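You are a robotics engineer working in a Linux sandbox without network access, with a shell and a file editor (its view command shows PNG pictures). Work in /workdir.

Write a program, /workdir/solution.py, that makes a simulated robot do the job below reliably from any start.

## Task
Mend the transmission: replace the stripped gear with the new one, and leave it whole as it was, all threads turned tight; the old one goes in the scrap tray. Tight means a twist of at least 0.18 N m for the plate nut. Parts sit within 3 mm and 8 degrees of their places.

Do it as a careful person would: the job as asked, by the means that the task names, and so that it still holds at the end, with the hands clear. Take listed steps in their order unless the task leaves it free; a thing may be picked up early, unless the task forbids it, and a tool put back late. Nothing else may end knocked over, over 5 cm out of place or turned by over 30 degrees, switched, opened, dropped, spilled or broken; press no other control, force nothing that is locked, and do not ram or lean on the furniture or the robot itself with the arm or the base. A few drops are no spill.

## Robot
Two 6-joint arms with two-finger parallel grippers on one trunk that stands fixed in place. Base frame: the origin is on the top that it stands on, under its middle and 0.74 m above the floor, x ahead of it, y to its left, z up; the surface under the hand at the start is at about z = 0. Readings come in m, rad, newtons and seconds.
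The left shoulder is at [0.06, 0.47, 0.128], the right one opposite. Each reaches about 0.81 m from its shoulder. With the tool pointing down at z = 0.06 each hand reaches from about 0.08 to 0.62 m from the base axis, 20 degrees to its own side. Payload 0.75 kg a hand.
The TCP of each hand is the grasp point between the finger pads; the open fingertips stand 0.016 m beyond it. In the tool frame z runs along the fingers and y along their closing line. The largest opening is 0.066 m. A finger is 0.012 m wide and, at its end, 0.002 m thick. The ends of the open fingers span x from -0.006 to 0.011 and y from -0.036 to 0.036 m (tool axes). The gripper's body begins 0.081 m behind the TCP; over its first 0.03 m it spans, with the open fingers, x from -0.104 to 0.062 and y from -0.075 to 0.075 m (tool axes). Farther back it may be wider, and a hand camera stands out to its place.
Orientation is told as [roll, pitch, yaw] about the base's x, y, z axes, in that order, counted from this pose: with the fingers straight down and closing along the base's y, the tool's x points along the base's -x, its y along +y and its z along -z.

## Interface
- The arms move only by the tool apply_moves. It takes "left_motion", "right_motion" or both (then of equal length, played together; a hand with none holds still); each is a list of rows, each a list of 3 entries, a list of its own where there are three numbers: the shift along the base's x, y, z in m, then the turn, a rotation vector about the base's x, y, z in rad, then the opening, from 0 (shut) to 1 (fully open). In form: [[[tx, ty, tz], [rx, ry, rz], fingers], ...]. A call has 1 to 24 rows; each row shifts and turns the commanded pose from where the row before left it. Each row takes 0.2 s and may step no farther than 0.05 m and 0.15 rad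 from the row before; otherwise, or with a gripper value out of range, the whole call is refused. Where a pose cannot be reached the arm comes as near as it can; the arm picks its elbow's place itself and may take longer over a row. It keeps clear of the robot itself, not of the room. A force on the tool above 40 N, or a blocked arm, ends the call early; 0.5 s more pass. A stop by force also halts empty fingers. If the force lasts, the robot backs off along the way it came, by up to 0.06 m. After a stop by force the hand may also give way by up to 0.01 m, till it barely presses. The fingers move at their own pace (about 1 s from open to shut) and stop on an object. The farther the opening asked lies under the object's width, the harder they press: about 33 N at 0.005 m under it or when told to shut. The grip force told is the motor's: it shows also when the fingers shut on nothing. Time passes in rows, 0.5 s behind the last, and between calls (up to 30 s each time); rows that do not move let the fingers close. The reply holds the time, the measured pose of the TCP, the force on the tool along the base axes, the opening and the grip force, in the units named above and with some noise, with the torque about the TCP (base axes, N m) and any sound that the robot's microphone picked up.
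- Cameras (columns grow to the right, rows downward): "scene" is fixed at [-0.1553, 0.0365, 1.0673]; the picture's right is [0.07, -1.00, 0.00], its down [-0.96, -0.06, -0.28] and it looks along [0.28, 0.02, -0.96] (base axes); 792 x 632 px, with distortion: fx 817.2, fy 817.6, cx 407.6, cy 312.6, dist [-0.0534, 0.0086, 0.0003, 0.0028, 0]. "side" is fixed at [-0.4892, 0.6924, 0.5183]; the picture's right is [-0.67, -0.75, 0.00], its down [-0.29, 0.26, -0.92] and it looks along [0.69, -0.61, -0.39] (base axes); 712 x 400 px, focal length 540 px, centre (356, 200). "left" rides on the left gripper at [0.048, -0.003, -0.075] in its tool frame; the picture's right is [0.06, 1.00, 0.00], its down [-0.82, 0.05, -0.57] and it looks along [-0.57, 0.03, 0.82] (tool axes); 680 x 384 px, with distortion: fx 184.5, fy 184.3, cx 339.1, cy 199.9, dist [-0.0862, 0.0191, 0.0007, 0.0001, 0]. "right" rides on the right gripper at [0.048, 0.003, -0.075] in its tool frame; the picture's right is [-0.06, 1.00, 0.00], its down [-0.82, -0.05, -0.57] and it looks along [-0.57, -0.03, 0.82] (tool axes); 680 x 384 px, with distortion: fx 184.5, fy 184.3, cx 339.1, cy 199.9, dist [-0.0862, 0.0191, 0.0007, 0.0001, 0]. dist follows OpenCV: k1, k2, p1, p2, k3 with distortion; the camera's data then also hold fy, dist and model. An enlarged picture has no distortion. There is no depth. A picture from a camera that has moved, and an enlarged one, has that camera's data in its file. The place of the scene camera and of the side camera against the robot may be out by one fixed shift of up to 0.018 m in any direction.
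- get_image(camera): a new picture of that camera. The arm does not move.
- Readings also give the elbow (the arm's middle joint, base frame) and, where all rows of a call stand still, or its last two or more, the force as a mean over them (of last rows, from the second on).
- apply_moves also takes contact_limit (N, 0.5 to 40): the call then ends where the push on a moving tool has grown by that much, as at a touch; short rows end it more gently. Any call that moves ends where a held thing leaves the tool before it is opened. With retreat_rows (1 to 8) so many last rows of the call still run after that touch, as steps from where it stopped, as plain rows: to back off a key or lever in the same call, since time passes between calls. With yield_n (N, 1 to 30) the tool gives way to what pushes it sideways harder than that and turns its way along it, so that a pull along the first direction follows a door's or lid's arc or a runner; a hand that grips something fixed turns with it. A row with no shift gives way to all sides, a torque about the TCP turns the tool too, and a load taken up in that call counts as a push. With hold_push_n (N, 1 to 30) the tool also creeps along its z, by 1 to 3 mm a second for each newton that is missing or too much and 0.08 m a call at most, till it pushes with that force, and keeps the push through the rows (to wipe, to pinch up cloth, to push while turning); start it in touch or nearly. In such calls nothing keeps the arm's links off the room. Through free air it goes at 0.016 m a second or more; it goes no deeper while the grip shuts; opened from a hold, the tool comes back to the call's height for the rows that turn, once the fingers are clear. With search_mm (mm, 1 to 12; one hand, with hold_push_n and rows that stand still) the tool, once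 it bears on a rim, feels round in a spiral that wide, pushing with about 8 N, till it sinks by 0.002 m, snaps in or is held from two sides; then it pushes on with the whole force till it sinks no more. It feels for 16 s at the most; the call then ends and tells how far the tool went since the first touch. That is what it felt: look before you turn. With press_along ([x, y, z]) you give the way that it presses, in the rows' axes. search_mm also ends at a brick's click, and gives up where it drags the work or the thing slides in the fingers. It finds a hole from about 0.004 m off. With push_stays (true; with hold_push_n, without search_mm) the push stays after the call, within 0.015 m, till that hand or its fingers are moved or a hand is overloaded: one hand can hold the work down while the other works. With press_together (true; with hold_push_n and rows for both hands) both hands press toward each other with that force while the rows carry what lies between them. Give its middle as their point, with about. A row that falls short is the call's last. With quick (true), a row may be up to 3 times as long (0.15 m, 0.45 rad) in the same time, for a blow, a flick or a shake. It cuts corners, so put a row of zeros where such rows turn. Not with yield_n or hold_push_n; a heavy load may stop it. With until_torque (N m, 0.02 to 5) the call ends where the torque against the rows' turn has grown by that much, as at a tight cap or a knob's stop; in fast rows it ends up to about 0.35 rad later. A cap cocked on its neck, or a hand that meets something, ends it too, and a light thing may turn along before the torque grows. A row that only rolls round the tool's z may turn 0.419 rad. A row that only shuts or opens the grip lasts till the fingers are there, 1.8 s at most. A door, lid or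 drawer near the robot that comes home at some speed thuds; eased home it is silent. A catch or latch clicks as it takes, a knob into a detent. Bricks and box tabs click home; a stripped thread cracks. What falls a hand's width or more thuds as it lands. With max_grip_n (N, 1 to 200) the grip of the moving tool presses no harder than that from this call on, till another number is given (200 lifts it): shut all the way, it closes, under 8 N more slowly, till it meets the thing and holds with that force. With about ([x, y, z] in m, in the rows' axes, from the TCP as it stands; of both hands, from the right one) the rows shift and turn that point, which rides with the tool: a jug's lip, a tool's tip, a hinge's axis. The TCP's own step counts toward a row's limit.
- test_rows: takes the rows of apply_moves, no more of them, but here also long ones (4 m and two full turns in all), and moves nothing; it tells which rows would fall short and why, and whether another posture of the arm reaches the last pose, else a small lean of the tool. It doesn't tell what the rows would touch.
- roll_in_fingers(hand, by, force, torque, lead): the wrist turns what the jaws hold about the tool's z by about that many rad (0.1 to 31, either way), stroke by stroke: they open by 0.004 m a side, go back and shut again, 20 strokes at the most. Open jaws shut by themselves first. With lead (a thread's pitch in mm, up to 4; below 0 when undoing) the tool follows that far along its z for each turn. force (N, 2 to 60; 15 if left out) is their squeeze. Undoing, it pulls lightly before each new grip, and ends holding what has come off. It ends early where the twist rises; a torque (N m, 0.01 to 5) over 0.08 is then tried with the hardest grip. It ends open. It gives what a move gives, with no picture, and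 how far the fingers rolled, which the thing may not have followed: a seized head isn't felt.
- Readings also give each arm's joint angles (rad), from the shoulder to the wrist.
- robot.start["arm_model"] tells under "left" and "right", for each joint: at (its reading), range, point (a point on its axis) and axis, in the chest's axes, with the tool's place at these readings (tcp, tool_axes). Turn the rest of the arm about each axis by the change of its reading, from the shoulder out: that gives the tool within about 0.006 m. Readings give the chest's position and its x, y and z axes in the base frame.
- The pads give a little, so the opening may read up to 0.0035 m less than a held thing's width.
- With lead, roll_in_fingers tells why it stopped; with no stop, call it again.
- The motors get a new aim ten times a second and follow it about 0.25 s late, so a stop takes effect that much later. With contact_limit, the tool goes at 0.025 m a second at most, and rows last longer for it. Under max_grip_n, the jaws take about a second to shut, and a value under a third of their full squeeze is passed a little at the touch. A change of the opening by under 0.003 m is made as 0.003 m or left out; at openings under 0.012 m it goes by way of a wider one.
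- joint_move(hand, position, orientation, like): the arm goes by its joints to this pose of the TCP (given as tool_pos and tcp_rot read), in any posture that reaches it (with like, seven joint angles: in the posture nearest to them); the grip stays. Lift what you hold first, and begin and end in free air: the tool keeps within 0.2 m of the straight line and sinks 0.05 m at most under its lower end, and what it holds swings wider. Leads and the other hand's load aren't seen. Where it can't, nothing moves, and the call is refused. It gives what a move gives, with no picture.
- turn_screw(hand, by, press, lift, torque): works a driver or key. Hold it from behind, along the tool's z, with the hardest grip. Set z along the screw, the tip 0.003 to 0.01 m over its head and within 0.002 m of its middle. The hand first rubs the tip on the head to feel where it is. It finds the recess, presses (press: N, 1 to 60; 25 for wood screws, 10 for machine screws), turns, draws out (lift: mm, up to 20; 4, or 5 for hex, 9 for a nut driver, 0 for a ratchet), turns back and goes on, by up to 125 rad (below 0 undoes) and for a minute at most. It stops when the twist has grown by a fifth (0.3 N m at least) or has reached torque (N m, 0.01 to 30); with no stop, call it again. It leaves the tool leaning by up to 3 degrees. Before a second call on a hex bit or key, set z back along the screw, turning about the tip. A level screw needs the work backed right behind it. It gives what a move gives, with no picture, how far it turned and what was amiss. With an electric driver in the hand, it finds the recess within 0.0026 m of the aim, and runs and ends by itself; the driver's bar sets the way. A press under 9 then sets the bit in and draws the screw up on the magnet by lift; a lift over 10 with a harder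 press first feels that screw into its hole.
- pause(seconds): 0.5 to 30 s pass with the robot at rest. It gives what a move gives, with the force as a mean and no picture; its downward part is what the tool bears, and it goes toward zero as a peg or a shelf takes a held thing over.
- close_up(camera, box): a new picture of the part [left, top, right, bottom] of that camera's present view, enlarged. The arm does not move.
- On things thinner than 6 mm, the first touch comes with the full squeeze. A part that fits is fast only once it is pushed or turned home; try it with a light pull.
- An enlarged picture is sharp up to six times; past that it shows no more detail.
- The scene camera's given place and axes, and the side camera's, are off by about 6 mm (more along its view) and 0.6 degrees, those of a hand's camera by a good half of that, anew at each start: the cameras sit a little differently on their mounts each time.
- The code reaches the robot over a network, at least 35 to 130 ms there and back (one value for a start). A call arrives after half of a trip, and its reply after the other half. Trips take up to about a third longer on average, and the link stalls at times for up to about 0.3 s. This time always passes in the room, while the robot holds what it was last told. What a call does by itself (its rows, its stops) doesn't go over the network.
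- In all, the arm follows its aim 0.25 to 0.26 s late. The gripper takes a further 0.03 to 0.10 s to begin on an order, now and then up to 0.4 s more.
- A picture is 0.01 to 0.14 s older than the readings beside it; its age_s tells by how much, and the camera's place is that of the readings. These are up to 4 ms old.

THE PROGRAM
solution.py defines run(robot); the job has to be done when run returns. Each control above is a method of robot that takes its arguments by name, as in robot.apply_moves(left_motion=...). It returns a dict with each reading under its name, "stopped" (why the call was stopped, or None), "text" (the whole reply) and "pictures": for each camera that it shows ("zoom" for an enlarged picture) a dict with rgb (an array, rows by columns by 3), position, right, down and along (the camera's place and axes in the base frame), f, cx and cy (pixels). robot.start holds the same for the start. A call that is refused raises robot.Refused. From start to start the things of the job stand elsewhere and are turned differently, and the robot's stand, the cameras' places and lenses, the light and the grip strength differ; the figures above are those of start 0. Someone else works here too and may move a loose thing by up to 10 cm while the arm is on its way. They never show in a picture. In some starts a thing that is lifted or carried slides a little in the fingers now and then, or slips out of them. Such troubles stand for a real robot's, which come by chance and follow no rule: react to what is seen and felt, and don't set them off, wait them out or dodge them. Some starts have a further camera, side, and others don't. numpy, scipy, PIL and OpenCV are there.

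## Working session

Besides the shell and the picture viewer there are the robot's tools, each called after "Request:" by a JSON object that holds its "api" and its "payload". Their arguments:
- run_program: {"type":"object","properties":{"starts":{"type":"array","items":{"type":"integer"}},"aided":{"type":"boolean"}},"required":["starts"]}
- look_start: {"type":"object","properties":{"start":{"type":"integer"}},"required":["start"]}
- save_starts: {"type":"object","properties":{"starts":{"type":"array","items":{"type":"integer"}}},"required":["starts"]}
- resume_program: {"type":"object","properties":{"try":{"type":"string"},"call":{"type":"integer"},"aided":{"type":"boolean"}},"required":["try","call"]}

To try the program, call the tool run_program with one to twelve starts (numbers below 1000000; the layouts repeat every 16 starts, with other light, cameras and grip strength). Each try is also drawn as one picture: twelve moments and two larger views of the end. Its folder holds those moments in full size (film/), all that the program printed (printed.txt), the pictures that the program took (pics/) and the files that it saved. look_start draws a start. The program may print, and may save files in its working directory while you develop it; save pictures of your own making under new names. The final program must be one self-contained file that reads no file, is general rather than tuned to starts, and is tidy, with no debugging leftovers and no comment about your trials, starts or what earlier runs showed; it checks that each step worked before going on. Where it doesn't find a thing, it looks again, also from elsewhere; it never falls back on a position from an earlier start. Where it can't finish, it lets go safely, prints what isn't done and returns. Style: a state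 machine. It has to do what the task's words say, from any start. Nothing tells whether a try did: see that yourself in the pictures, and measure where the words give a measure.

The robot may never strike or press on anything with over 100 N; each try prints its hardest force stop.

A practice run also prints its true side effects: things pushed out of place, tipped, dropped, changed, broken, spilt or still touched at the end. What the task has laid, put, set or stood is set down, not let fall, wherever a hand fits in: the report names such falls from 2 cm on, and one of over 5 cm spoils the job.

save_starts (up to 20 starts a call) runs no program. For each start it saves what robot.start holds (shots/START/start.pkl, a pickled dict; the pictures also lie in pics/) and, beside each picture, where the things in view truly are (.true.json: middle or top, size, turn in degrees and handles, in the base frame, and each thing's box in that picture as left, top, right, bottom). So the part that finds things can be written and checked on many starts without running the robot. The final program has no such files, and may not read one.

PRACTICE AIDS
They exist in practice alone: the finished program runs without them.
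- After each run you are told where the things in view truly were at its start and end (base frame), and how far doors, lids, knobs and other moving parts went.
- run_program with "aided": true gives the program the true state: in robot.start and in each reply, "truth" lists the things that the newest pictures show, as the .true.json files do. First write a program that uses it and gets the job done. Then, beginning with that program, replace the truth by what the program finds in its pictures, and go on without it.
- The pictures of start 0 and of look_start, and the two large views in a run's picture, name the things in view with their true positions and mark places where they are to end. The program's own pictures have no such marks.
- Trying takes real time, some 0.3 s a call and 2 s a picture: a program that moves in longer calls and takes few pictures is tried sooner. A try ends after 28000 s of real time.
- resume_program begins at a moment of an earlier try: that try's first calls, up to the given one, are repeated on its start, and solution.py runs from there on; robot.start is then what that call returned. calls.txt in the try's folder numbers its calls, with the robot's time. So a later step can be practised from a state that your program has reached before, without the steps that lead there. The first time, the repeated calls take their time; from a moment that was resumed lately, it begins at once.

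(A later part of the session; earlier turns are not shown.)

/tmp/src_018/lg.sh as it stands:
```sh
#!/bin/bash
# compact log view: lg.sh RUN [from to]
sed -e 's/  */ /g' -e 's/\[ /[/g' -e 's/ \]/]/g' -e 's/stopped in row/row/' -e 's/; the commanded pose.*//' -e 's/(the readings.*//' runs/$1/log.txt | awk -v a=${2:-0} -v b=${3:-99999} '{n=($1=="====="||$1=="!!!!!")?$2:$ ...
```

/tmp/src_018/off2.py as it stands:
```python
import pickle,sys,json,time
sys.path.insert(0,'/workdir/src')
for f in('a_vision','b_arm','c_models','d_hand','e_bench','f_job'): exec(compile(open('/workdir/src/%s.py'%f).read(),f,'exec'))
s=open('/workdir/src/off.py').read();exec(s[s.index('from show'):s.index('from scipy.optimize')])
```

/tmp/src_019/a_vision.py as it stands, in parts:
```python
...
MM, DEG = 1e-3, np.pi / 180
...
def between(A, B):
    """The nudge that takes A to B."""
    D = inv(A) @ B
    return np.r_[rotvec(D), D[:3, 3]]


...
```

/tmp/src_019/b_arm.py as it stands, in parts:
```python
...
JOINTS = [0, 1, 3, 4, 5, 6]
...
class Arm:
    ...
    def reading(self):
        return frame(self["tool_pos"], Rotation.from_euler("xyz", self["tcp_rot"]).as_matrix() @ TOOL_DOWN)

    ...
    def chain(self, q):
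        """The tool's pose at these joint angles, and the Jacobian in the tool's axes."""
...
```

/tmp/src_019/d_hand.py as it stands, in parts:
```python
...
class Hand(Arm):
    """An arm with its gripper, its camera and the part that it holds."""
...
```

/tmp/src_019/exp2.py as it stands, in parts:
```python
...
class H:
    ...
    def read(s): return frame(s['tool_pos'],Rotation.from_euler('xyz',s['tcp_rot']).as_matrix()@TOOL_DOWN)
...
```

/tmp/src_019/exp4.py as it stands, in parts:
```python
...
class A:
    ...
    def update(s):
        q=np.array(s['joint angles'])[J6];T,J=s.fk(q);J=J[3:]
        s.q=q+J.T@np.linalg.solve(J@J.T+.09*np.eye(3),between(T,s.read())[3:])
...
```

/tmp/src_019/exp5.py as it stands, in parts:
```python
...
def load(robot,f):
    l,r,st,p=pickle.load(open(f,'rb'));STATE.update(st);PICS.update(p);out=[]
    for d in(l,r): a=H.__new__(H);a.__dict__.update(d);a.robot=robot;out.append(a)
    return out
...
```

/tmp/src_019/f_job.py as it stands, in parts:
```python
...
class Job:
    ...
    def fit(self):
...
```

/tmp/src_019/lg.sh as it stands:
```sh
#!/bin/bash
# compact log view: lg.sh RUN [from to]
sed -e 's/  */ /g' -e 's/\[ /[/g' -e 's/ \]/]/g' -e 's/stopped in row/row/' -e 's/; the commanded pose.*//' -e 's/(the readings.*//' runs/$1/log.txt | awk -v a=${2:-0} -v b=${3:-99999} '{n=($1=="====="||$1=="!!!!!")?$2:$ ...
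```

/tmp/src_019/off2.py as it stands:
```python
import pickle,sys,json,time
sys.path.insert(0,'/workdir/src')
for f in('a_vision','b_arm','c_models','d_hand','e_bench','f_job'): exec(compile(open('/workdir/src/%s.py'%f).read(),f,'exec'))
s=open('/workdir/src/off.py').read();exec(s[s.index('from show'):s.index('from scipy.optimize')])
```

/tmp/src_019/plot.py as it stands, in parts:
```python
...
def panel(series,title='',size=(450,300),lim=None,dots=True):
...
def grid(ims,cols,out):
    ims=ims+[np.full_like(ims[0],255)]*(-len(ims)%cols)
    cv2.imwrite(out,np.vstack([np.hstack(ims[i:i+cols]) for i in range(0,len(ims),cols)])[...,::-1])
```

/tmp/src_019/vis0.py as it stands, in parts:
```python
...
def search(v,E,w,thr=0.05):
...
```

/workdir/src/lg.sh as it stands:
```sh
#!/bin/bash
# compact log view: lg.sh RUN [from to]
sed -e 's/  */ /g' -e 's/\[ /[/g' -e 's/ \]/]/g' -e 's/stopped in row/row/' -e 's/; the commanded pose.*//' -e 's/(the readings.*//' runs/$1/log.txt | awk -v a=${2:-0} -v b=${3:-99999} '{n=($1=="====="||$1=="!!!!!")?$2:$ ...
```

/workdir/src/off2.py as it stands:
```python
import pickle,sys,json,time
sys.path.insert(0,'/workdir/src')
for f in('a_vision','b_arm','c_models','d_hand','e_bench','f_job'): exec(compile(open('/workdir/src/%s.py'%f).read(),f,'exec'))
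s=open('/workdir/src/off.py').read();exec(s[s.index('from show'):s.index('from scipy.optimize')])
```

View /workdir/runs/019_start8/film.png

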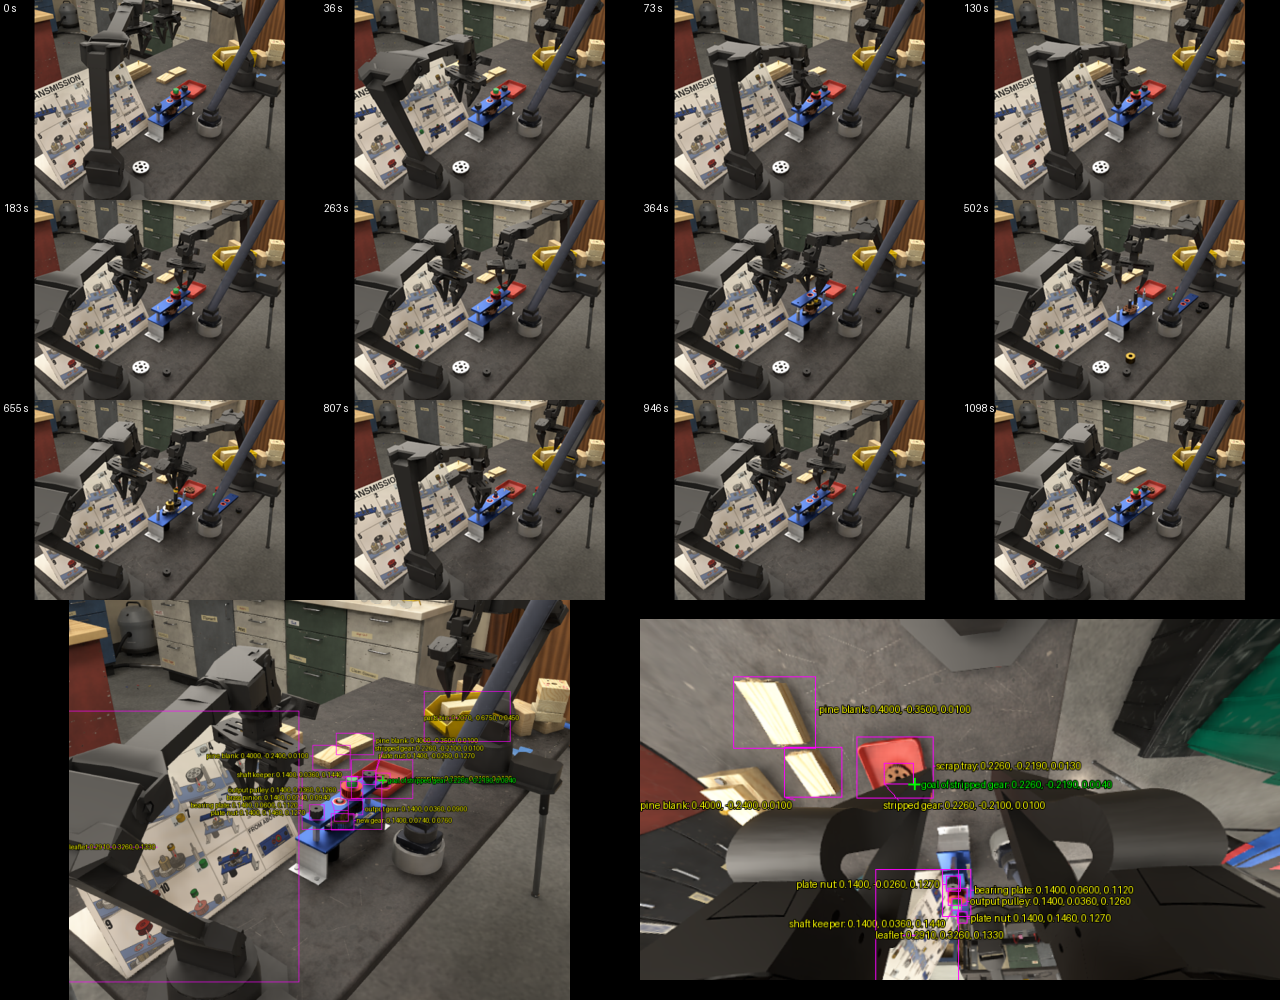

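```bash
cd /workdir && src/lg.sh 019_start8 280 330 210; echo; src/lg.sh 019_start13 696 725 210; echo;  src/lg.sh 019_start14 543 556 210
```

```text
280 r lift_off t396 [147.6 39.3 154.1] [0.1 -0.5 92.7] load [147.6 38.1 135.2] [-0.2 -0.3 92.5] lag [-2.1 2.2 23.9] F [0.1, 1.3, -3.5] Mz -0.02 w 0.0198 33.4 
281 r lift_off t398 [147.1 38.8 167.3] [0.2 -0.4 92.7] load [147.1 37.6 148.4] [-0.1 -0.2 92.5] lag [-2.2 3.4 8.7] F [-1.0, -9.8, -3.2] Mz 0.01 w 0.0198 33.3 
282 r lift_off t399 [148. 39.2 174.9] [-0.1 -0.2 92.7] load [148.1 38. 156.] [-0.4 -0. 92.5] lag [-1.6 2.8 9.2] F [-1.3, -8.8, -2.3] Mz 0.01 w 0.0198 33.3 
===== 282 check_grasp spacer
283 sight_held spacer True share 0.92 n 65 strain 0.8 fits 1 0.8s grasp [1.3 -0.1 17.9] [-0.2 -0.1 -0.] change [0.1 -0.2 0.2 0. -0.1 1.]
===== 283 park spacer
284 r rise<travel<park t400 [148.2 39.4 192.6] [-0.1 -0.2 92.7] load [148.3 38.2 174.7] [-0.3 -0.3 92.7] lag [-1.9 3.2 8.1] F [-1.1, -10.8, -3.6] Mz -0.04 w 0.0198 33.2 
285 r travel<park t402 [140.2 -220.1 196.3] [-0.3 -1. 90.3] load [140.3 -221. 178.4] [-0.5 -1.1 90.2] lag [-1. -1. 4.9] F [1.1, 3.7, 1.2] Mz 0.01 w 0.0198 33.5 
286 r travel<park t402 [125.6 -198.2 186.6] [0. 0.4 89.8] load [125.6 -199.6 168.7] [-0.2 0.4 89.8] lag [-1.5 6.6 6.8] F [-0.2, -3.9, -1.4] Mz 0.0 w 0.0198 33.3 
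287 r set_down<park t404 [125.8 -198.5 91.9] [0.2 0.7 90.3] load [125.8 -199.9 74.] [-0. 0.6 90.3] lag [-2.9 1.2 -40.] F [-0.2, 0.3, 3.2] Mz 0.04 w 0.0 23.0 ['heard: thud', 'row 5 (right hand): the held thing l
!!!!! 287 park the right arm was stopped: row 5 (right hand): the held thing left the tool
===== 287 recover spacer
288 r rise<recover t406 [126.6 -199.8 192.5] [-0.1 -0.2 90.3] lag [-0.6 5.2 11.5] F [1.0, 0.5, -3.4] Mz -0.03 w 0.0 23.0 
289 r resync<rise<recover t406 [126.2 -199.8 193.] [-0.2 -0.1 90.2] lag [-0.2 4.9 10.8] F [0.1, -1.7, -0.5] Mz -0.01 w 0.0 22.5 
===== 289 choose spacer
===== 289 find spacer
290 r travel<search<find t407 [125.3 -197.5 231.7] [-0.1 -0.6 89.9] lag [-0.8 0.9 10.3] F [0.4, 1.1, -3.5] Mz -0.01 w 0.0615 1.5 
292 sight_lying spacer True share 0.90 n 83 strain 0.5 fits 1 0.9s moved [-0.1 -0. -0.2] [-0.02 0.02 -0.] at [128.1 -206. 0.] 90.3 off [0.3 -0.1 0.]
===== 292 choose spacer
===== 292 grip_on_rig output gear
293 r travel<grip_on_rig t410 [144.4 38.3 180.3] [-0.1 1.1 92.3] lag [-0.8 1.4 9.9] F [-0.9, -10.6, -4.0] Mz -0.02 w 0.06 0.2 
294 sight_fixed True share 0.88 n 243 strain 0.1 fits 1 0.0s moved [-0. -0. 0.] [0.01 0. 0.03]
295 r grip_on_rig t412 [146.9 33.8 109.5] [0.2 0.9 92.5] lag [1.1 1.8 7.6] F [1.7, 3.4, 2.0] Mz 0.01 w 0.06 0.1 
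296 sight_fixed True share 0.87 n 137 strain 0.4 fits 1 0.0s moved [0.2 0.3 -0.1] [-0.01 -0.04 0.01]
297 r grip_on_rig t413 [147.4 36.1 108.1] [0.2 0.2 92.4] lag [-1.1 2.3 12.3] F [0.6, 4.9, 0.7] Mz -0.03 w 0.06 0.0 
298 r settle<grip_on_rig t413 [146.8 37.4 102.8] [-0. -0.3 92.6] lag [-0.7 1.5 11.4] F [0.3, 6.0, 1.6] Mz -0.03 w 0.06 0.0 
299 r settle<grip_on_rig t414 [147.1 36.9 102.3] [-0.3 -0.2 92.7] lag [1.1 2.4 8.1] F [-2.1, -8.3, -0.3] Mz 0.0 w 0.06 0.2 
300 r set_fingers<shut_on<grip_on_rig t416 [147.1 38.3 104.9] [-0.4 -0.4 92.6] lag [0.2 2.3 13.] F [0.5, -4.6, -0.2] Mz 0.0 w 0.0435 32.7 
===== 300 lift_off output gear
301 r lift_off t417 [147.2 38.9 115.3] [-0.3 -0.3 92.6] load [147.5 37.2 94.2] [0. 0.1 92.4] lag [0.3 4.2 27.4] F [-0.6, -1.5, -5.5] Mz -0.03 w 0.0435 32.7 
302 r lift_off t418 [147.1 38.9 125.3] [-0.2 -0.1 92.6] load [147.3 37.1 104.2] [0.2 0.3 92.4] lag [0.3 3.8 27.8] F [-0.2, -0.9, -5.3] Mz 0.03 w 0.0435 32.7 
303 r lift_off t420 [147.1 39. 135.6] [-0.2 -0.1 92.6] load [147.2 37.2 114.5] [0.1 0.3 92.4] lag [0.2 2.9 27.6] F [1.6, -1.2, -5.5] Mz 0.02 w 0.0435 33.3 
304 r lift_off t421 [147.2 39. 146.3] [-0.2 -0.4 92.5] load [147.3 37.3 125.3] [0.1 0. 92.3] lag [0. 2.3 27.1] F [0.3, 1.6, -4.6] Mz -0.02 w 0.0435 32.7 
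305 r lift_off t422 [147.2 39.7 160.] [-0.3 -0.7 92.7] load [147.4 38.2 139.] [0.1 -0.3 92.5] lag [-0.1 1. 24.2] F [0.5, 0.7, -4.4] Mz -0.01 w 0.0435 33.1 
306 r lift_off t423 [147.3 39.8 176.5] [-0.4 -1.1 92.6] load [147.5 38.4 155.4] [-0. -0.7 92.4] lag [-0.2 0.8 14.] F [-1.2, -6.1, -5.1] Mz -0.01 w 0.0435 32.9 
===== 306 check_grasp output gear
307 sight_held output gear True share 0.93 n 180 strain 0.1 fits 1 0.8s grasp [1.9 0. 20.8] [0.4 0.5 -0.2] change [0. 0.1 -0. -0.1 0. 0.3]
===== 307 park output gear
308 r rise<travel<park t425 [146.4 42. 195.1] [0.1 -0.6 92.9] load [146.5 40.4 174.3] [0.5 -0.1 92.7] lag [0.5 0.1 6.9] F [1.9, 6.1, 3.6] Mz -0.02 w 0.0 25.5 ['row 1 (right hand): the held thing left the tool
!!!!! 308 park the right arm was stopped: row 1 (right hand): the held thing left the tool
===== 308 recover output gear
309 r resync<rise<recover t426 [146.4 42.8 195.2] [0.1 -0.8 92.9] lag [-0.2 -0.6 15.5] F [-0.4, 1.1, -0.7] Mz 0.0 w 0.0 25.7 
===== 309 choose output gear
===== 309 find output gear
310 r travel<find t427 [147.7 36.7 190.5] [-0.3 0.1 92.] lag [-0.4 -1.8 18.4] F [0.9, 9.6, 1.8] Mz -0.03 w 0.066 0.0 
311 sight_fixed True share 0.84 n 262 strain 0.3 fits 1 0.1s moved [-0.3 -0.2 -0.] [-0.02 0.06 -0.06]
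312 foot_on_rig output gear True share 0.93 n 167 strain 0.5 fits 1 0.8s proud -0.6 [0. 0.1 92.3]
===== 312 choose output gear
===== 312 grip_on_rig output gear
313 r travel<grip_on_rig t428 [147.3 36.6 190.] [-0.2 0.1 92.5] lag [-0.4 -0.5 11.1] F [0.8, 4.4, 0.1] Mz 0.02 w 0.06 0.1 
314 sight_fixed True share 0.90 n 256 strain 0.3 fits 1 0.0s moved [-0. -0.1 -0.1] [0.01 0.03 0.02]
315 foot_on_rig output gear True share 0.93 n 167 strain 0.6 fits 1 0.8s proud -0.4 [0.1 -0. 92.4]
316 r grip_on_rig t431 [146.5 37.2 117.4] [-0. -0. 92.5] lag [1.8 0.2 2.] F [-0.3, 0.8, 2.4] Mz -0.02 w 0.06 0.0 
317 sight_fixed True share 0.90 n 172 strain 0.4 fits 1 0.0s moved [0.3 0.1 0.] [0.02 -0.02 0.02]
318 r grip_on_rig t432 [146.7 36.7 105.6] [-0. -0.2 92.4] lag [1.3 0.5 3.4] F [0.2, 2.2, 3.2] Mz -0.02 w 0.06 0.1 
319 r settle<grip_on_rig t433 [147.6 36.6 101.8] [-0.2 0.1 92.4] lag [0.8 0.5 2.6] F [0.5, 0.7, 3.0] Mz 0.03 w 0.06 0.0 
320 r set_fingers<shut_on<grip_on_rig t435 [147.4 36.7 101.1] [-0.2 0. 92.5] lag [1.1 2.8 14.8] F [-0.6, 0.0, -0.9] Mz 0.0 w 0.0435 32.4 
===== 320 lift_off output gear
321 r lift_off t436 [147.2 37. 112.] [-0.2 -0.2 92.5] load [147.2 37. 94.2] [-0. -0.2 92.5] lag [1.5 4.4 25.9] F [0.1, 0.9, -4.7] Mz -0.03 w 0.0435 32.6 
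322 r lift_off t437 [147.5 36.8 123.4] [-0.2 -0.2 92.5] load [147.6 36.7 105.6] [-0. -0.2 92.4] lag [1.4 3.9 25.6] F [0.5, 2.4, -4.9] Mz -0.01 w 0.0435 32.9 
323 r lift_off t438 [147.4 37. 135.1] [-0.2 -0.1 92.6] load [147.4 36.9 117.4] [-0. -0.1 92.6] lag [1.1 3.5 17.2] F [-1.5, -6.3, -4.1] Mz 0.0 w 0.0435 32.3 
324 r lift_off t439 [147.3 36.9 146.4] [-0.2 0. 92.7] load [147.3 36.8 128.7] [0. -0. 92.7] lag [1.1 2.9 17.8] F [-1.0, -4.2, -3.7] Mz -0.05 w 0.0435 32.8 
325 r lift_off t441 [147.2 37.9 160.5] [-0.2 -0.3 92.9] load [147.3 37.9 142.7] [-0. -0.3 92.8] lag [1.1 1.4 14.9] F [-1.4, -5.1, -3.3] Mz 0.03 w 0.0435 32.7 
326 r lift_off t442 [148.1 37.7 173.3] [-0.5 -0.3 92.4] load [148.3 37.7 155.6] [-0.3 -0.3 92.4] lag [0.7 1.8 8.2] F [-1.8, -11.2, -4.9] Mz 0.02 w 0.0435 32.4 
===== 326 check_grasp output gear
327 sight_held output gear True share 0.94 n 178 strain 0.0 fits 1 0.8s grasp [0.2 -0. 17.7] [0.2 0.1 -0.1] change [0. 0.1 -0.1 -0. -0. 0.]
===== 327 park output gear
328 r rise<travel<park t443 [148.4 39.5 191.] [-0.2 -0.2 92.3] load [148.5 39.4 173.3] [-0. -0.1 92.2] lag [1.7 0.5 9.2] F [-1.0, -11.3, -5.2] Mz 0.0 w 0.0435 33.4 
329 r travel<park t445 [140.3 -221.2 194.5] [-0.1 -1.4 90.] load [140.3 -220.9 176.8] [0.1 -1.3 89.8] lag [-1. -2.5 3.4] F [1.7, 3.7, -0.4] Mz 0.0 w 0.0435 33.0 
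330 r travel<park t447 [-22.6 -260.7 189.1] [-0.4 0.3 45.] load [-22.6 -260.9 171.5] [-0.2 0.4 44.8] lag [-1.5 3.3 3.9] F [1.7, -3.2, -3.6] Mz 0.02 w 0.0435 32.5 

696 r fit t967 [131.7 -26.3 167.2] [-0.3 -0.7 89.7] load [131.8 -27.6 141.6] [0.1 -0.1 -91.4] lag [-0.6 2.1 6.2] F [0.2, 4.6, 1.5] Mz -0.03 w 0.0236 32.5 
697 sight_held right nut True share 1.00 n 59 strain 0.0 fits 1 0.0s grasp [1.5 -0. 25.7] [-0.2 -0.8 179.] change [0. 0. 0.1 -0. 0. -0.]
697 sight_fixed right nut True share 0.84 n 187 strain 0.9 fits 1 0.0s moved [-0.1 -0.4 -0.3] [-0.03 0.14 -0.03]
698 r settle<fit t968 [129.9 -26.8 158.9] [-0.2 -0.7 89.8] load [130. -28. 133.2] [-0. -0. -91.2] lag [-2.9 3.2 5.7] F [1.8, 3.5, 1.4] Mz 0.0 w 0.0236 33.0 
699 r fit t969 [129.8 -26.8 161.] [-0.2 -0.7 89.9] load [129.9 -28. 135.3] [-0. -0.1 -91.2] lag [-0.2 4.2 10.3] F [0.2, -2.7, -2.1] Mz 0.01 w 0.0236 32.8 
700 sight_held right nut True share 1.00 n 59 strain 0.0 fits 1 0.1s grasp [1.6 0. 25.7] [-0.2 -0.8 179.] change [-0. -0. 0. 0. -0. 0.]
700 sight_fixed right nut True share 0.87 n 177 strain 0.7 fits 1 0.0s moved [-0.1 -0.2 0.2] [-0.01 0.02 -0.02]
701 r settle<fit t970 [131. -26.6 156.9] [-0.5 -0.8 89.9] load [131.2 -27.8 131.2] [0.3 0.1 -91.1] lag [-0.9 2.3 5.9] F [1.2, 3.4, 2.6] Mz 0.0 w 0.0236 32.7 
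702 r settle<fit t971 [129.7 -27.5 156.7] [-0.2 -0.7 89.9] load [129.8 -28.8 131.] [-0.1 -0.1 -91.2] lag [-1.4 3.5 8.2] F [0.0, -1.7, -1.6] Mz -0.01 w 0.0236 33.6 
703 r settle<fit t972 [129.7 -27.6 157.1] [-0.2 -0.6 89.9] load [129.8 -28.9 131.4] [-0.1 -0.2 -91.2] lag [0.3 4.9 7.8] F [-0.8, -2.8, -1.3] Mz -0.03 w 0.0236 32.8 
704 r settle<fit t972 [129.7 -27.5 157.2] [-0.2 -0.7 89.9] load [129.8 -28.8 131.6] [-0.1 -0.1 -91.2] lag [0.6 5.5 8.1] F [-0.9, -2.9, -1.4] Mz 0.01 w 0.0236 33.0 
705 r settle<fit t973 [130.8 -26.2 157.5] [-0.5 -1.1 89.9] load [131. -27.3 131.8] [0.3 0.3 -91.1] lag [-0.2 4.6 7.9] F [-1.4, -1.3, -0.5] Mz -0.03 w 0.0236 33.0 
706 r settle<fit t974 [129.8 -27.4 157.5] [-0.1 -0.7 89.9] load [129.8 -28.6 131.8] [-0.2 -0.1 -91.2] lag [-1.7 3.6 8.3] F [-1.5, -4.6, -2.5] Mz 0.01 w 0.0232 32.9 
707 r slide_down<fit t976 [130.8 -23.3 152.3] [-0.2 -1.8 90.] load [130.8 -24.1 126.6] [-0.1 1. -91.] lag [-1. 0.3 -6.5] F [-0.2, 2.6, 12.3] Mz -0.02 w 0.0232 33.0 
708 r jiggle<slide_down<fit t979 [130.5 -24.9 149.] [-0.7 -1.2 88.6] load [130.8 -25.9 123.3] [0.4 0.4 -92.4] lag [-0.7 4.5 4.] F [0.0, -0.5, -1.7] Mz 0.01 w 0.0228 32.8 ['row 14 (right hand): the force on the 
709 r slide_down<fit t980 [130.6 -24.9 148.6] [-0.1 -1.5 89.7] load [130.7 -25.8 122.9] [-0.2 0.7 -91.4] lag [-0.5 1.5 1.6] F [0.7, 6.4, 8.2] Mz -0.02 w 0.0228 33.2 
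===== 709 tighten right nut
710 r twist<tighten t984 [130.8 -30.9 147.4] [0.2 0.3 -74.6] load [130.5 -29.2 121.7] [-0.4 -1.1 104.4] lag [-0.5 9.8 5.4] F [-2.9, -13.5, 7.1] Mz 0.04 w 0.0224 33.4 
711 r set_fingers<let_go<next_stroke t986 [131. -29.7 147.] [0.4 0.7 -74.7] load [130.7 -27.9 121.3] [-0.6 -1.5 104.3] lag [-0.6 3.3 8.5] F [0.8, 5.6, 2.0] Mz 0.01 w 0.0356 0.0 
712 r next_stroke<tighten t989 [128.9 -27.9 142.6] [0.6 0.6 134.7] lag [0. 5.8 5.9] F [-0.8, -3.8, -0.9] Mz 0.01 w 0.0356 0.1 
713 r settle<next_stroke<tighten t990 [131.4 -28.9 149.8] [-0.4 -0.1 134.8] lag [-0.1 3.2 13.6] F [1.9, 8.9, 1.1] Mz 0.01 w 0.0356 0.1 
714 r settle<next_stroke<tighten t991 [130.7 -28.2 143.4] [0.2 -0.2 134.9] lag [-0.8 6.1 5.2] F [-0.7, -6.8, -1.8] Mz 0.0 w 0.0356 0.1 
715 r settle<next_stroke<tighten t992 [130.3 -29. 148.7] [0. -0.3 135.2] lag [-0.9 5.4 17.1] F [0.3, 2.2, -1.7] Mz -0.02 w 0.0356 0.0 
716 r settle<next_stroke<tighten t993 [128.8 -28.7 146.5] [0.1 0.1 135.2] lag [0.6 5.8 2.5] F [0.3, -1.7, 0.9] Mz -0.03 w 0.0356 0.0 
717 r settle<next_stroke<tighten t994 [129.4 -27. 146.6] [-0.2 -0.3 135.1] lag [1.5 4.1 9.] F [0.8, 1.3, 0.8] Mz 0.01 w 0.0356 0.1 
718 r settle<next_stroke<tighten t994 [129.6 -27.8 146.4] [-0.1 -0. 135.1] lag [1.7 3.4 9.3] F [-0.7, -1.7, -1.4] Mz -0.03 w 0.0356 0.1 
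719 r set_fingers<shut_on<next_stroke t996 [130.9 -28.8 146.7] [-0. 0.2 135.] lag [-0.2 5.1 8.6] F [-0.6, -4.8, 0.2] Mz 0.0 w 0.0236 32.8 
720 r twist<tighten t999 [130. -27.4 146.2] [0.3 0.4 -74.4] load [130.3 -28.1 121.9] [0. 0.4 -119.5] lag [1.8 2. 6.] F [0.2, 6.8, 2.6] Mz 0.02 w 0.0236 33.1 
721 r set_fingers<let_go<next_stroke t1001 [130. -26.5 144.5] [0.4 0.8 -74.5] load [130.3 -27.2 120.2] [-0.1 0.7 -119.6] lag [1. 3.3 10.7] F [1.2, 5.7, -0.4] Mz -0.02 w 0.0368 0.1 
722 r next_stroke<tighten t1004 [132. -27.6 145.1] [0.2 0.3 134.6] lag [0.2 5.2 5.5] F [-0.7, -5.7, -1.5] Mz 0.0 w 0.0368 0.2 
723 r settle<next_stroke<tighten t1005 [130.6 -28.6 146.5] [0.1 0.2 134.8] lag [-2.2 2.5 12.9] F [2.4, 8.8, 0.5] Mz -0.01 w 0.0368 0.1 
724 r set_fingers<shut_on<next_stroke t1007 [130.1 -28. 146.] [-0.1 -0.1 134.8] lag [0.7 3.1 9.6] F [1.4, 5.2, 0.7] Mz 0.03 w 0.024 32.9 
725 r twist<tighten t1010 [130.1 -28.4 145.4] [0.3 0.9 -74.7] load [130.1 -27.9 121.2] [-0.4 0.9 -119.7] lag [0. 3.3 6.4] F [0.8, 4.6, 4.4] Mz 0.02 w 0.024 33.0 

543 r pick_up t688 [66.3 -219.5 74.8] [-0.2 0.2 90.6] lag [-0.7 3.1 -1.6] F [-0.1, 0.2, 2.0] Mz -0.03 w 0.0595 0.1 
544 sight_lying plate True share 0.92 n 228 strain 0.8 fits 1 1.0s moved [-0.1 0.3 0.2] [-0.01 -0.04 0.] at [65. -217.9 0.] 0.1 off [-0.6 0.7 0.]
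545 r pick_up t689 [63.9 -217.1 37.1] [0.4 0.1 90.1] lag [0.1 1.8 -0.5] F [0.5, 1.3, 1.7] Mz 0.07 w 0.0595 0.1 
546 sight_lying plate False share 0.19 n 37 strain 0.3 fits 1 1.7s moved [0. 0. 0.] [0. 0. 0.]
!!!!! 546 pick_up the plate is not where it lay
===== 546 recover plate
547 r rise<recover t692 [62.2 -217.8 193.2] [-0.2 -1.1 90.] lag [1.4 2.9 7.5] F [0.9, 1.0, -2.8] Mz 0.0 w 0.0595 0.1 
===== 547 choose plate
===== 547 find plate
548 r travel<search<find t693 [64.6 -216.7 226.5] [0.1 0.8 90.5] lag [2.1 3.8 3.9] F [-0.6, -3.4, -3.2] Mz -0.04 w 0.0655 0.1 
550 sight_lying plate True share 0.93 n 264 strain 1.0 fits 1 1.0s moved [0. 0. 0.6] [0. -0.08 -0.] at [35.9 -169.7 0.] -1.7 off [-0.1 0.3 0.]
===== 550 choose plate
===== 550 pick_up plate
551 r travel<pick_up t695 [37.4 -170.1 189.4] [-0.1 0.6 88.] lag [-0.3 5.9 3.] F [0.3, -4.0, -1.1] Mz -0.01 w 0.0595 0.2 
552 r pick_up t696 [34.6 -168.6 74.1] [0.1 -0.4 88.5] lag [0.8 1.8 -1.6] F [-0.5, 0.4, 3.4] Mz 0.01 w 0.0595 0.1 
553 sight_lying plate True share 0.93 n 224 strain 0.6 fits 1 0.9s moved [0. -0.5 -0.6] [0.02 0.16 0.01] at [33.8 -170.1 0.] -1.3 off [-2.1 -0.5 0.]
554 r pick_up t698 [34.4 -170.3 38.3] [0.1 0.2 88.8] lag [0.2 2.1 -1.8] F [-0.2, 0.3, 2.0] Mz 0.05 w 0.0595 0.1 
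555 sight_lying plate True share 0.97 n 183 strain 0.4 fits 1 0.9s moved [-0. 0. -0.1] [0. 0.01 -0.] at [33.1 -170.3 0.] -1.3 off [-0.7 -0.2 0.]
556 r pick_up t700 [34.2 -171.3 23.2] [0.2 -0.1 88.3] lag [-0.7 2.9 -1.] F [0.9, 0.5, 2.7] Mz -0.04 w 0.0595 0.0 
```

```bash
cd /workdir && cat > /tmp/lead.py <<'E'
exec(open('/workdir/src/off2.py').read())
from plot import *
np.set_printoptions(suppress=True,linewidth=200,precision=2)
ims=[]
for r,side in [('019_start3','right'),('019_start13','right'),('019_start14','left')]:
    M=pickle.load(open('runs/%s/moves.pkl'%r,'rb'))
    pics,states=pickle.load(open('runs/%s/states.pkl'%r,'rb'))
    states=[pickle.loads(s) for s in states]; S=states[3]
    h=Hand.__new__(Hand);h.__dict__.update(S['hands'][side])
    e=[]
    for s in states:
        h.reply=s['hands'][side]['reply']; q=np.array(h['joint angles'])[JOINTS]; e.append(between(h.chain(q)[0],h.reading())/np.r_[[DEG]*3,[MM]*3])
    print('chain vs reading', np.abs(e).max(0))
    m=[x for x in M if x['side']==side and x['ok'] and x['where'].startswith(('settle','travel','rise','pick_up','grip_on','next_stroke','calibrate','scrap','fit')) and abs(x['F'][2])<7]
    q=np.array([x['q'] for x in m]);b=np.array([x['before'] for x in m]);c=np.array([x['rows'][-1] for x in m]);n=np.array([x['n'] for x in m])
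    lead=(c-q)/DEG; mv=(q-b)/DEG
    for j in (0,1,2,4):
        ser=[(n[k],lead[k,j],0) for k in (mv[:,j]>0.05,mv[:,j]<-0.05,abs(mv[:,j])<=0.05)]
        ims.append(panel(ser,'%s %s joint %d'%(r,side,j),(480,300),(0,870,-3,2)))
grid(ims,4,'/tmp/s.png')
E
python3 /tmp/lead.py
```

```text
chain vs reading [0.16 0.19 0.15 0.82 0.59 0.7 ]
chain vs reading [0.11 0.15 0.17 0.63 0.77 0.83]
chain vs reading [0.12 0.18 0.14 0.63 0.59 0.69]
```

View /tmp/s.png

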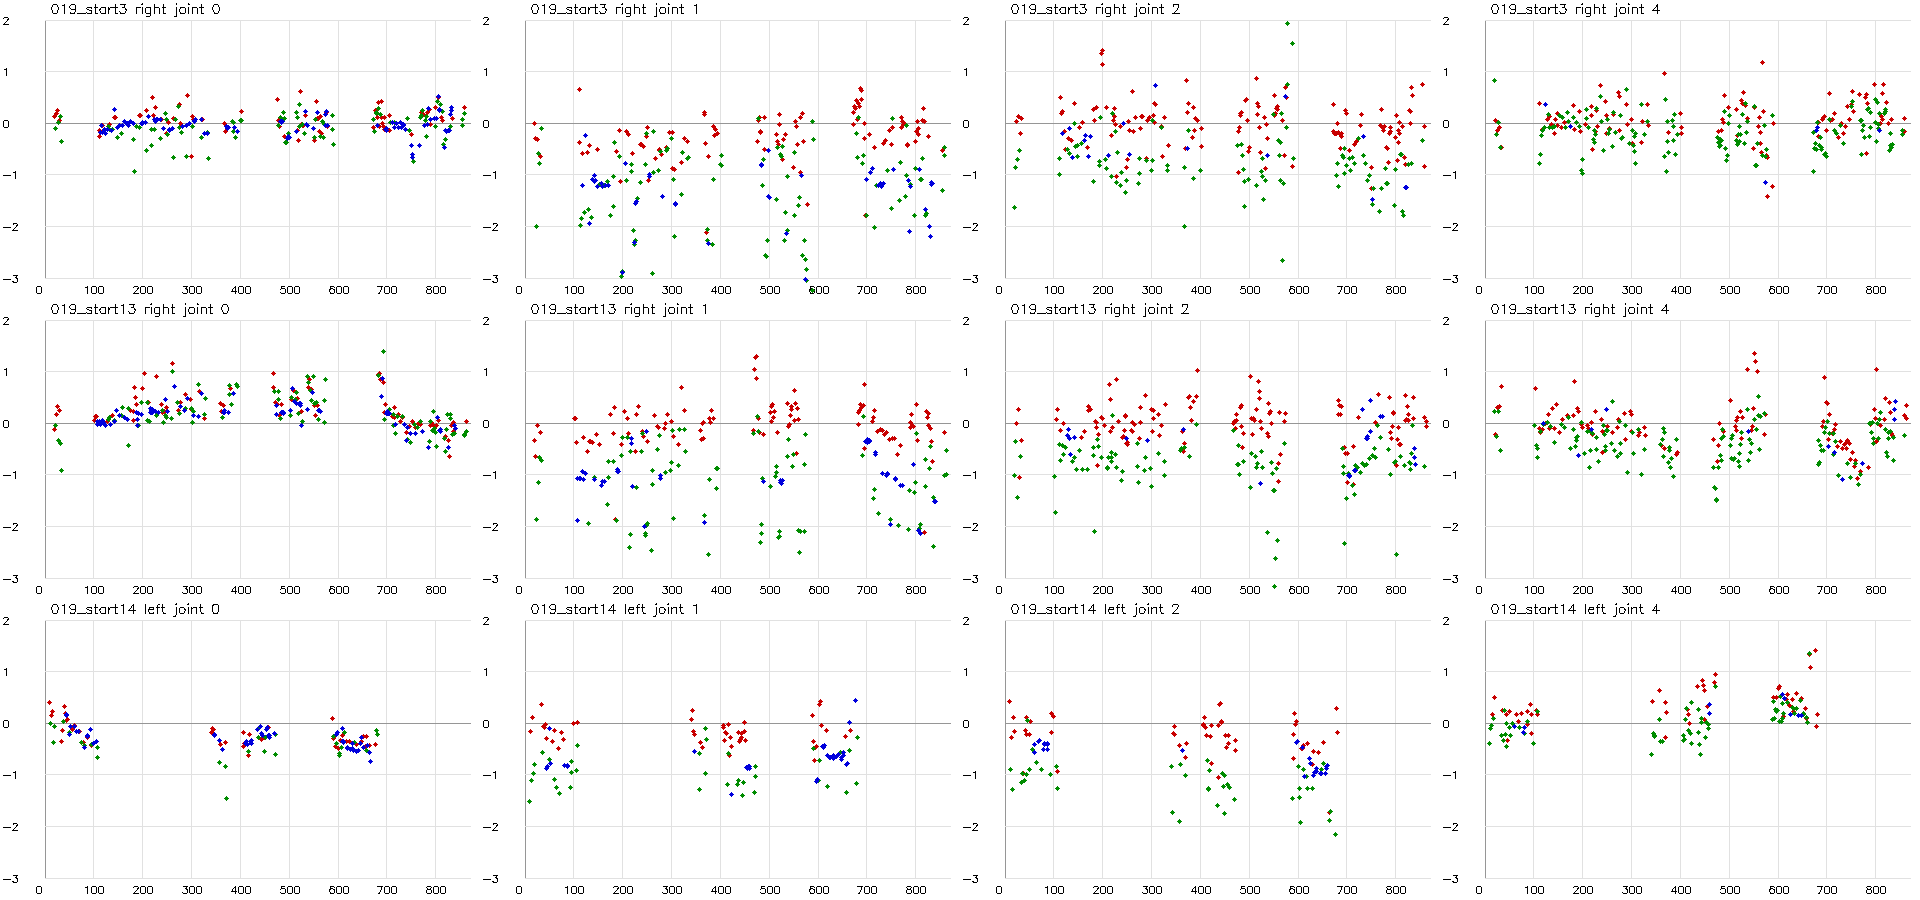

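```bash
cd /workdir && cat > src/stats.py <<'E'
import sys,re,glob,numpy as np
for f in sorted(sum([glob.glob('/workdir/runs/%s*/log.txt'%a) for a in sys.argv[1:]],[])):
    out=[];cur=None;tr=[];peak=0;settles=0;proud=[];mz=[]
    for l in open(f):
        w=l.split()
        if not w: continue
        if w[0]=='=====':
            cur=dict(state=w[2],part=' '.join(w[3:]),jig=0,slide=0,settle=0,back=0,n=w[1],mz=0,strokes=0); out.append(cur)
        elif w[0]=='!!!!!': tr.append(' '.join(w[1:])[:90].replace('the right arm was stopped: stopped in','').replace('the left arm was stopped: stopped in',''))
        elif len(w)>3 and w[1] in 'lr' and cur:
            if w[2].startswith('jiggle'): cur['jig']+=1
            if w[2].startswith('settle'): cur['settle']+=1; settles+=1
            if w[2]=='fit' and cur['slide']: cur['back']+=1; cur['slide']=0
            if w[2].startswith('slide_down'): cur['slide']+=1
            if w[2].startswith(('twist<tighten','twist<unscrew')): cur['strokes']+=1
            F=np.array(eval(re.search(r'F (\[.*?\])',l).group(1))); peak=max(peak,np.linalg.norm(F))
            if 'torque_up' in w[2]: cur['mz']=max(cur['mz'],float(re.search(r'Mz (\S+)',l).group(1)))
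            if 'passed its limit' in l: tr.append(w[0]+' FORCE '+w[2])
        elif 'foot_on_rig' in l and cur['state']=='check_seat': proud.append(re.search(r'proud (\S+)',l).group(1))
    print(f.split('/')[-2],'peak %.0f settles %d'%(peak,settles),'fit(j/b):',' '.join('%s:%d/%d'%(c['part'][:2]+c['part'][-1],c['jig'],c['back']) for c in out if c['state']=='fit' and (c['jig'] or c['back'])),
      '| tight',' '.join('%d:%.2f'%(c['strokes'],c['mz']) for c in out if c['state']=='tighten'),'| proud',' '.join(proud))
    for t in tr: print('     ',t)
E
python3 src/stats.py 019 018_start0 018_start6
```

```text
018_start0 peak 23 settles 128 fit(j/b): let:1/0 | tight 9:0.36 11:0.37 | proud -0.4 -0.2 -0.5 0.5 -0.1 0.5 -1.2 0.5 -0.2
018_start6 peak 25 settles 115 fit(j/b): ker:1/0 | tight 9:0.41 11:0.38 | proud -0.5 -0.3 -0.8 0.1 0.0 -0.7 0.0 0.5 -0.4
019_start12 peak 25 settles 99 fit(j/b): ker:1/0 | tight 9:0.36 11:0.36 | proud -0.3 -0.8 -1.3 0.5 0.3 -0.7 -1.5 0.2 0.1
019_start13 peak 28 settles 148 fit(j/b): rit:1/0 ker:1/0 | tight 10:0.36 12:0.36 | proud -0.4 -0.4 -0.4 -0.5 0.2 -0.2 0.0 0.9 0.1
      708 FORCE jiggle<slide_down<fit
019_start14 peak 21 settles 126 fit(j/b):  | tight 9:0.36 11:0.37 | proud -0.3 -0.1 -0.4 0.1 -0.4 -0.6 -0.9 1.0 0.4
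      546 pick_up the plate is not where it lay
019_start3 peak 38 settles 137 fit(j/b): ker:1/1 | tight 9:0.37 11:0.39 | proud -0.1 -0.2 -1.2 0.9 -1.2 -0.1 -1.2 0.3 0.1
      681 pick_up something is in the way of the hand at the right nut
019_start7 peak 25 settles 86 fit(j/b):  | tight 9:0.36 11:0.42 | proud -0.2 -0.6 -0.8 -0.1 -0.2 -0.1 -1.0 0.8 0.4
      388 pick_up the new gear is not where it lay
019_start8 peak 34 settles 96 fit(j/b):  | tight 9:0.37 11:0.39 | proud -0.2 -0.7 -0.4 0.1 0.4 -0.5 -0.0 0.5 0.2
      287 park  row 5 (right hand): the held thing left the
      308 park  row 1 (right hand): the held thing left the
```

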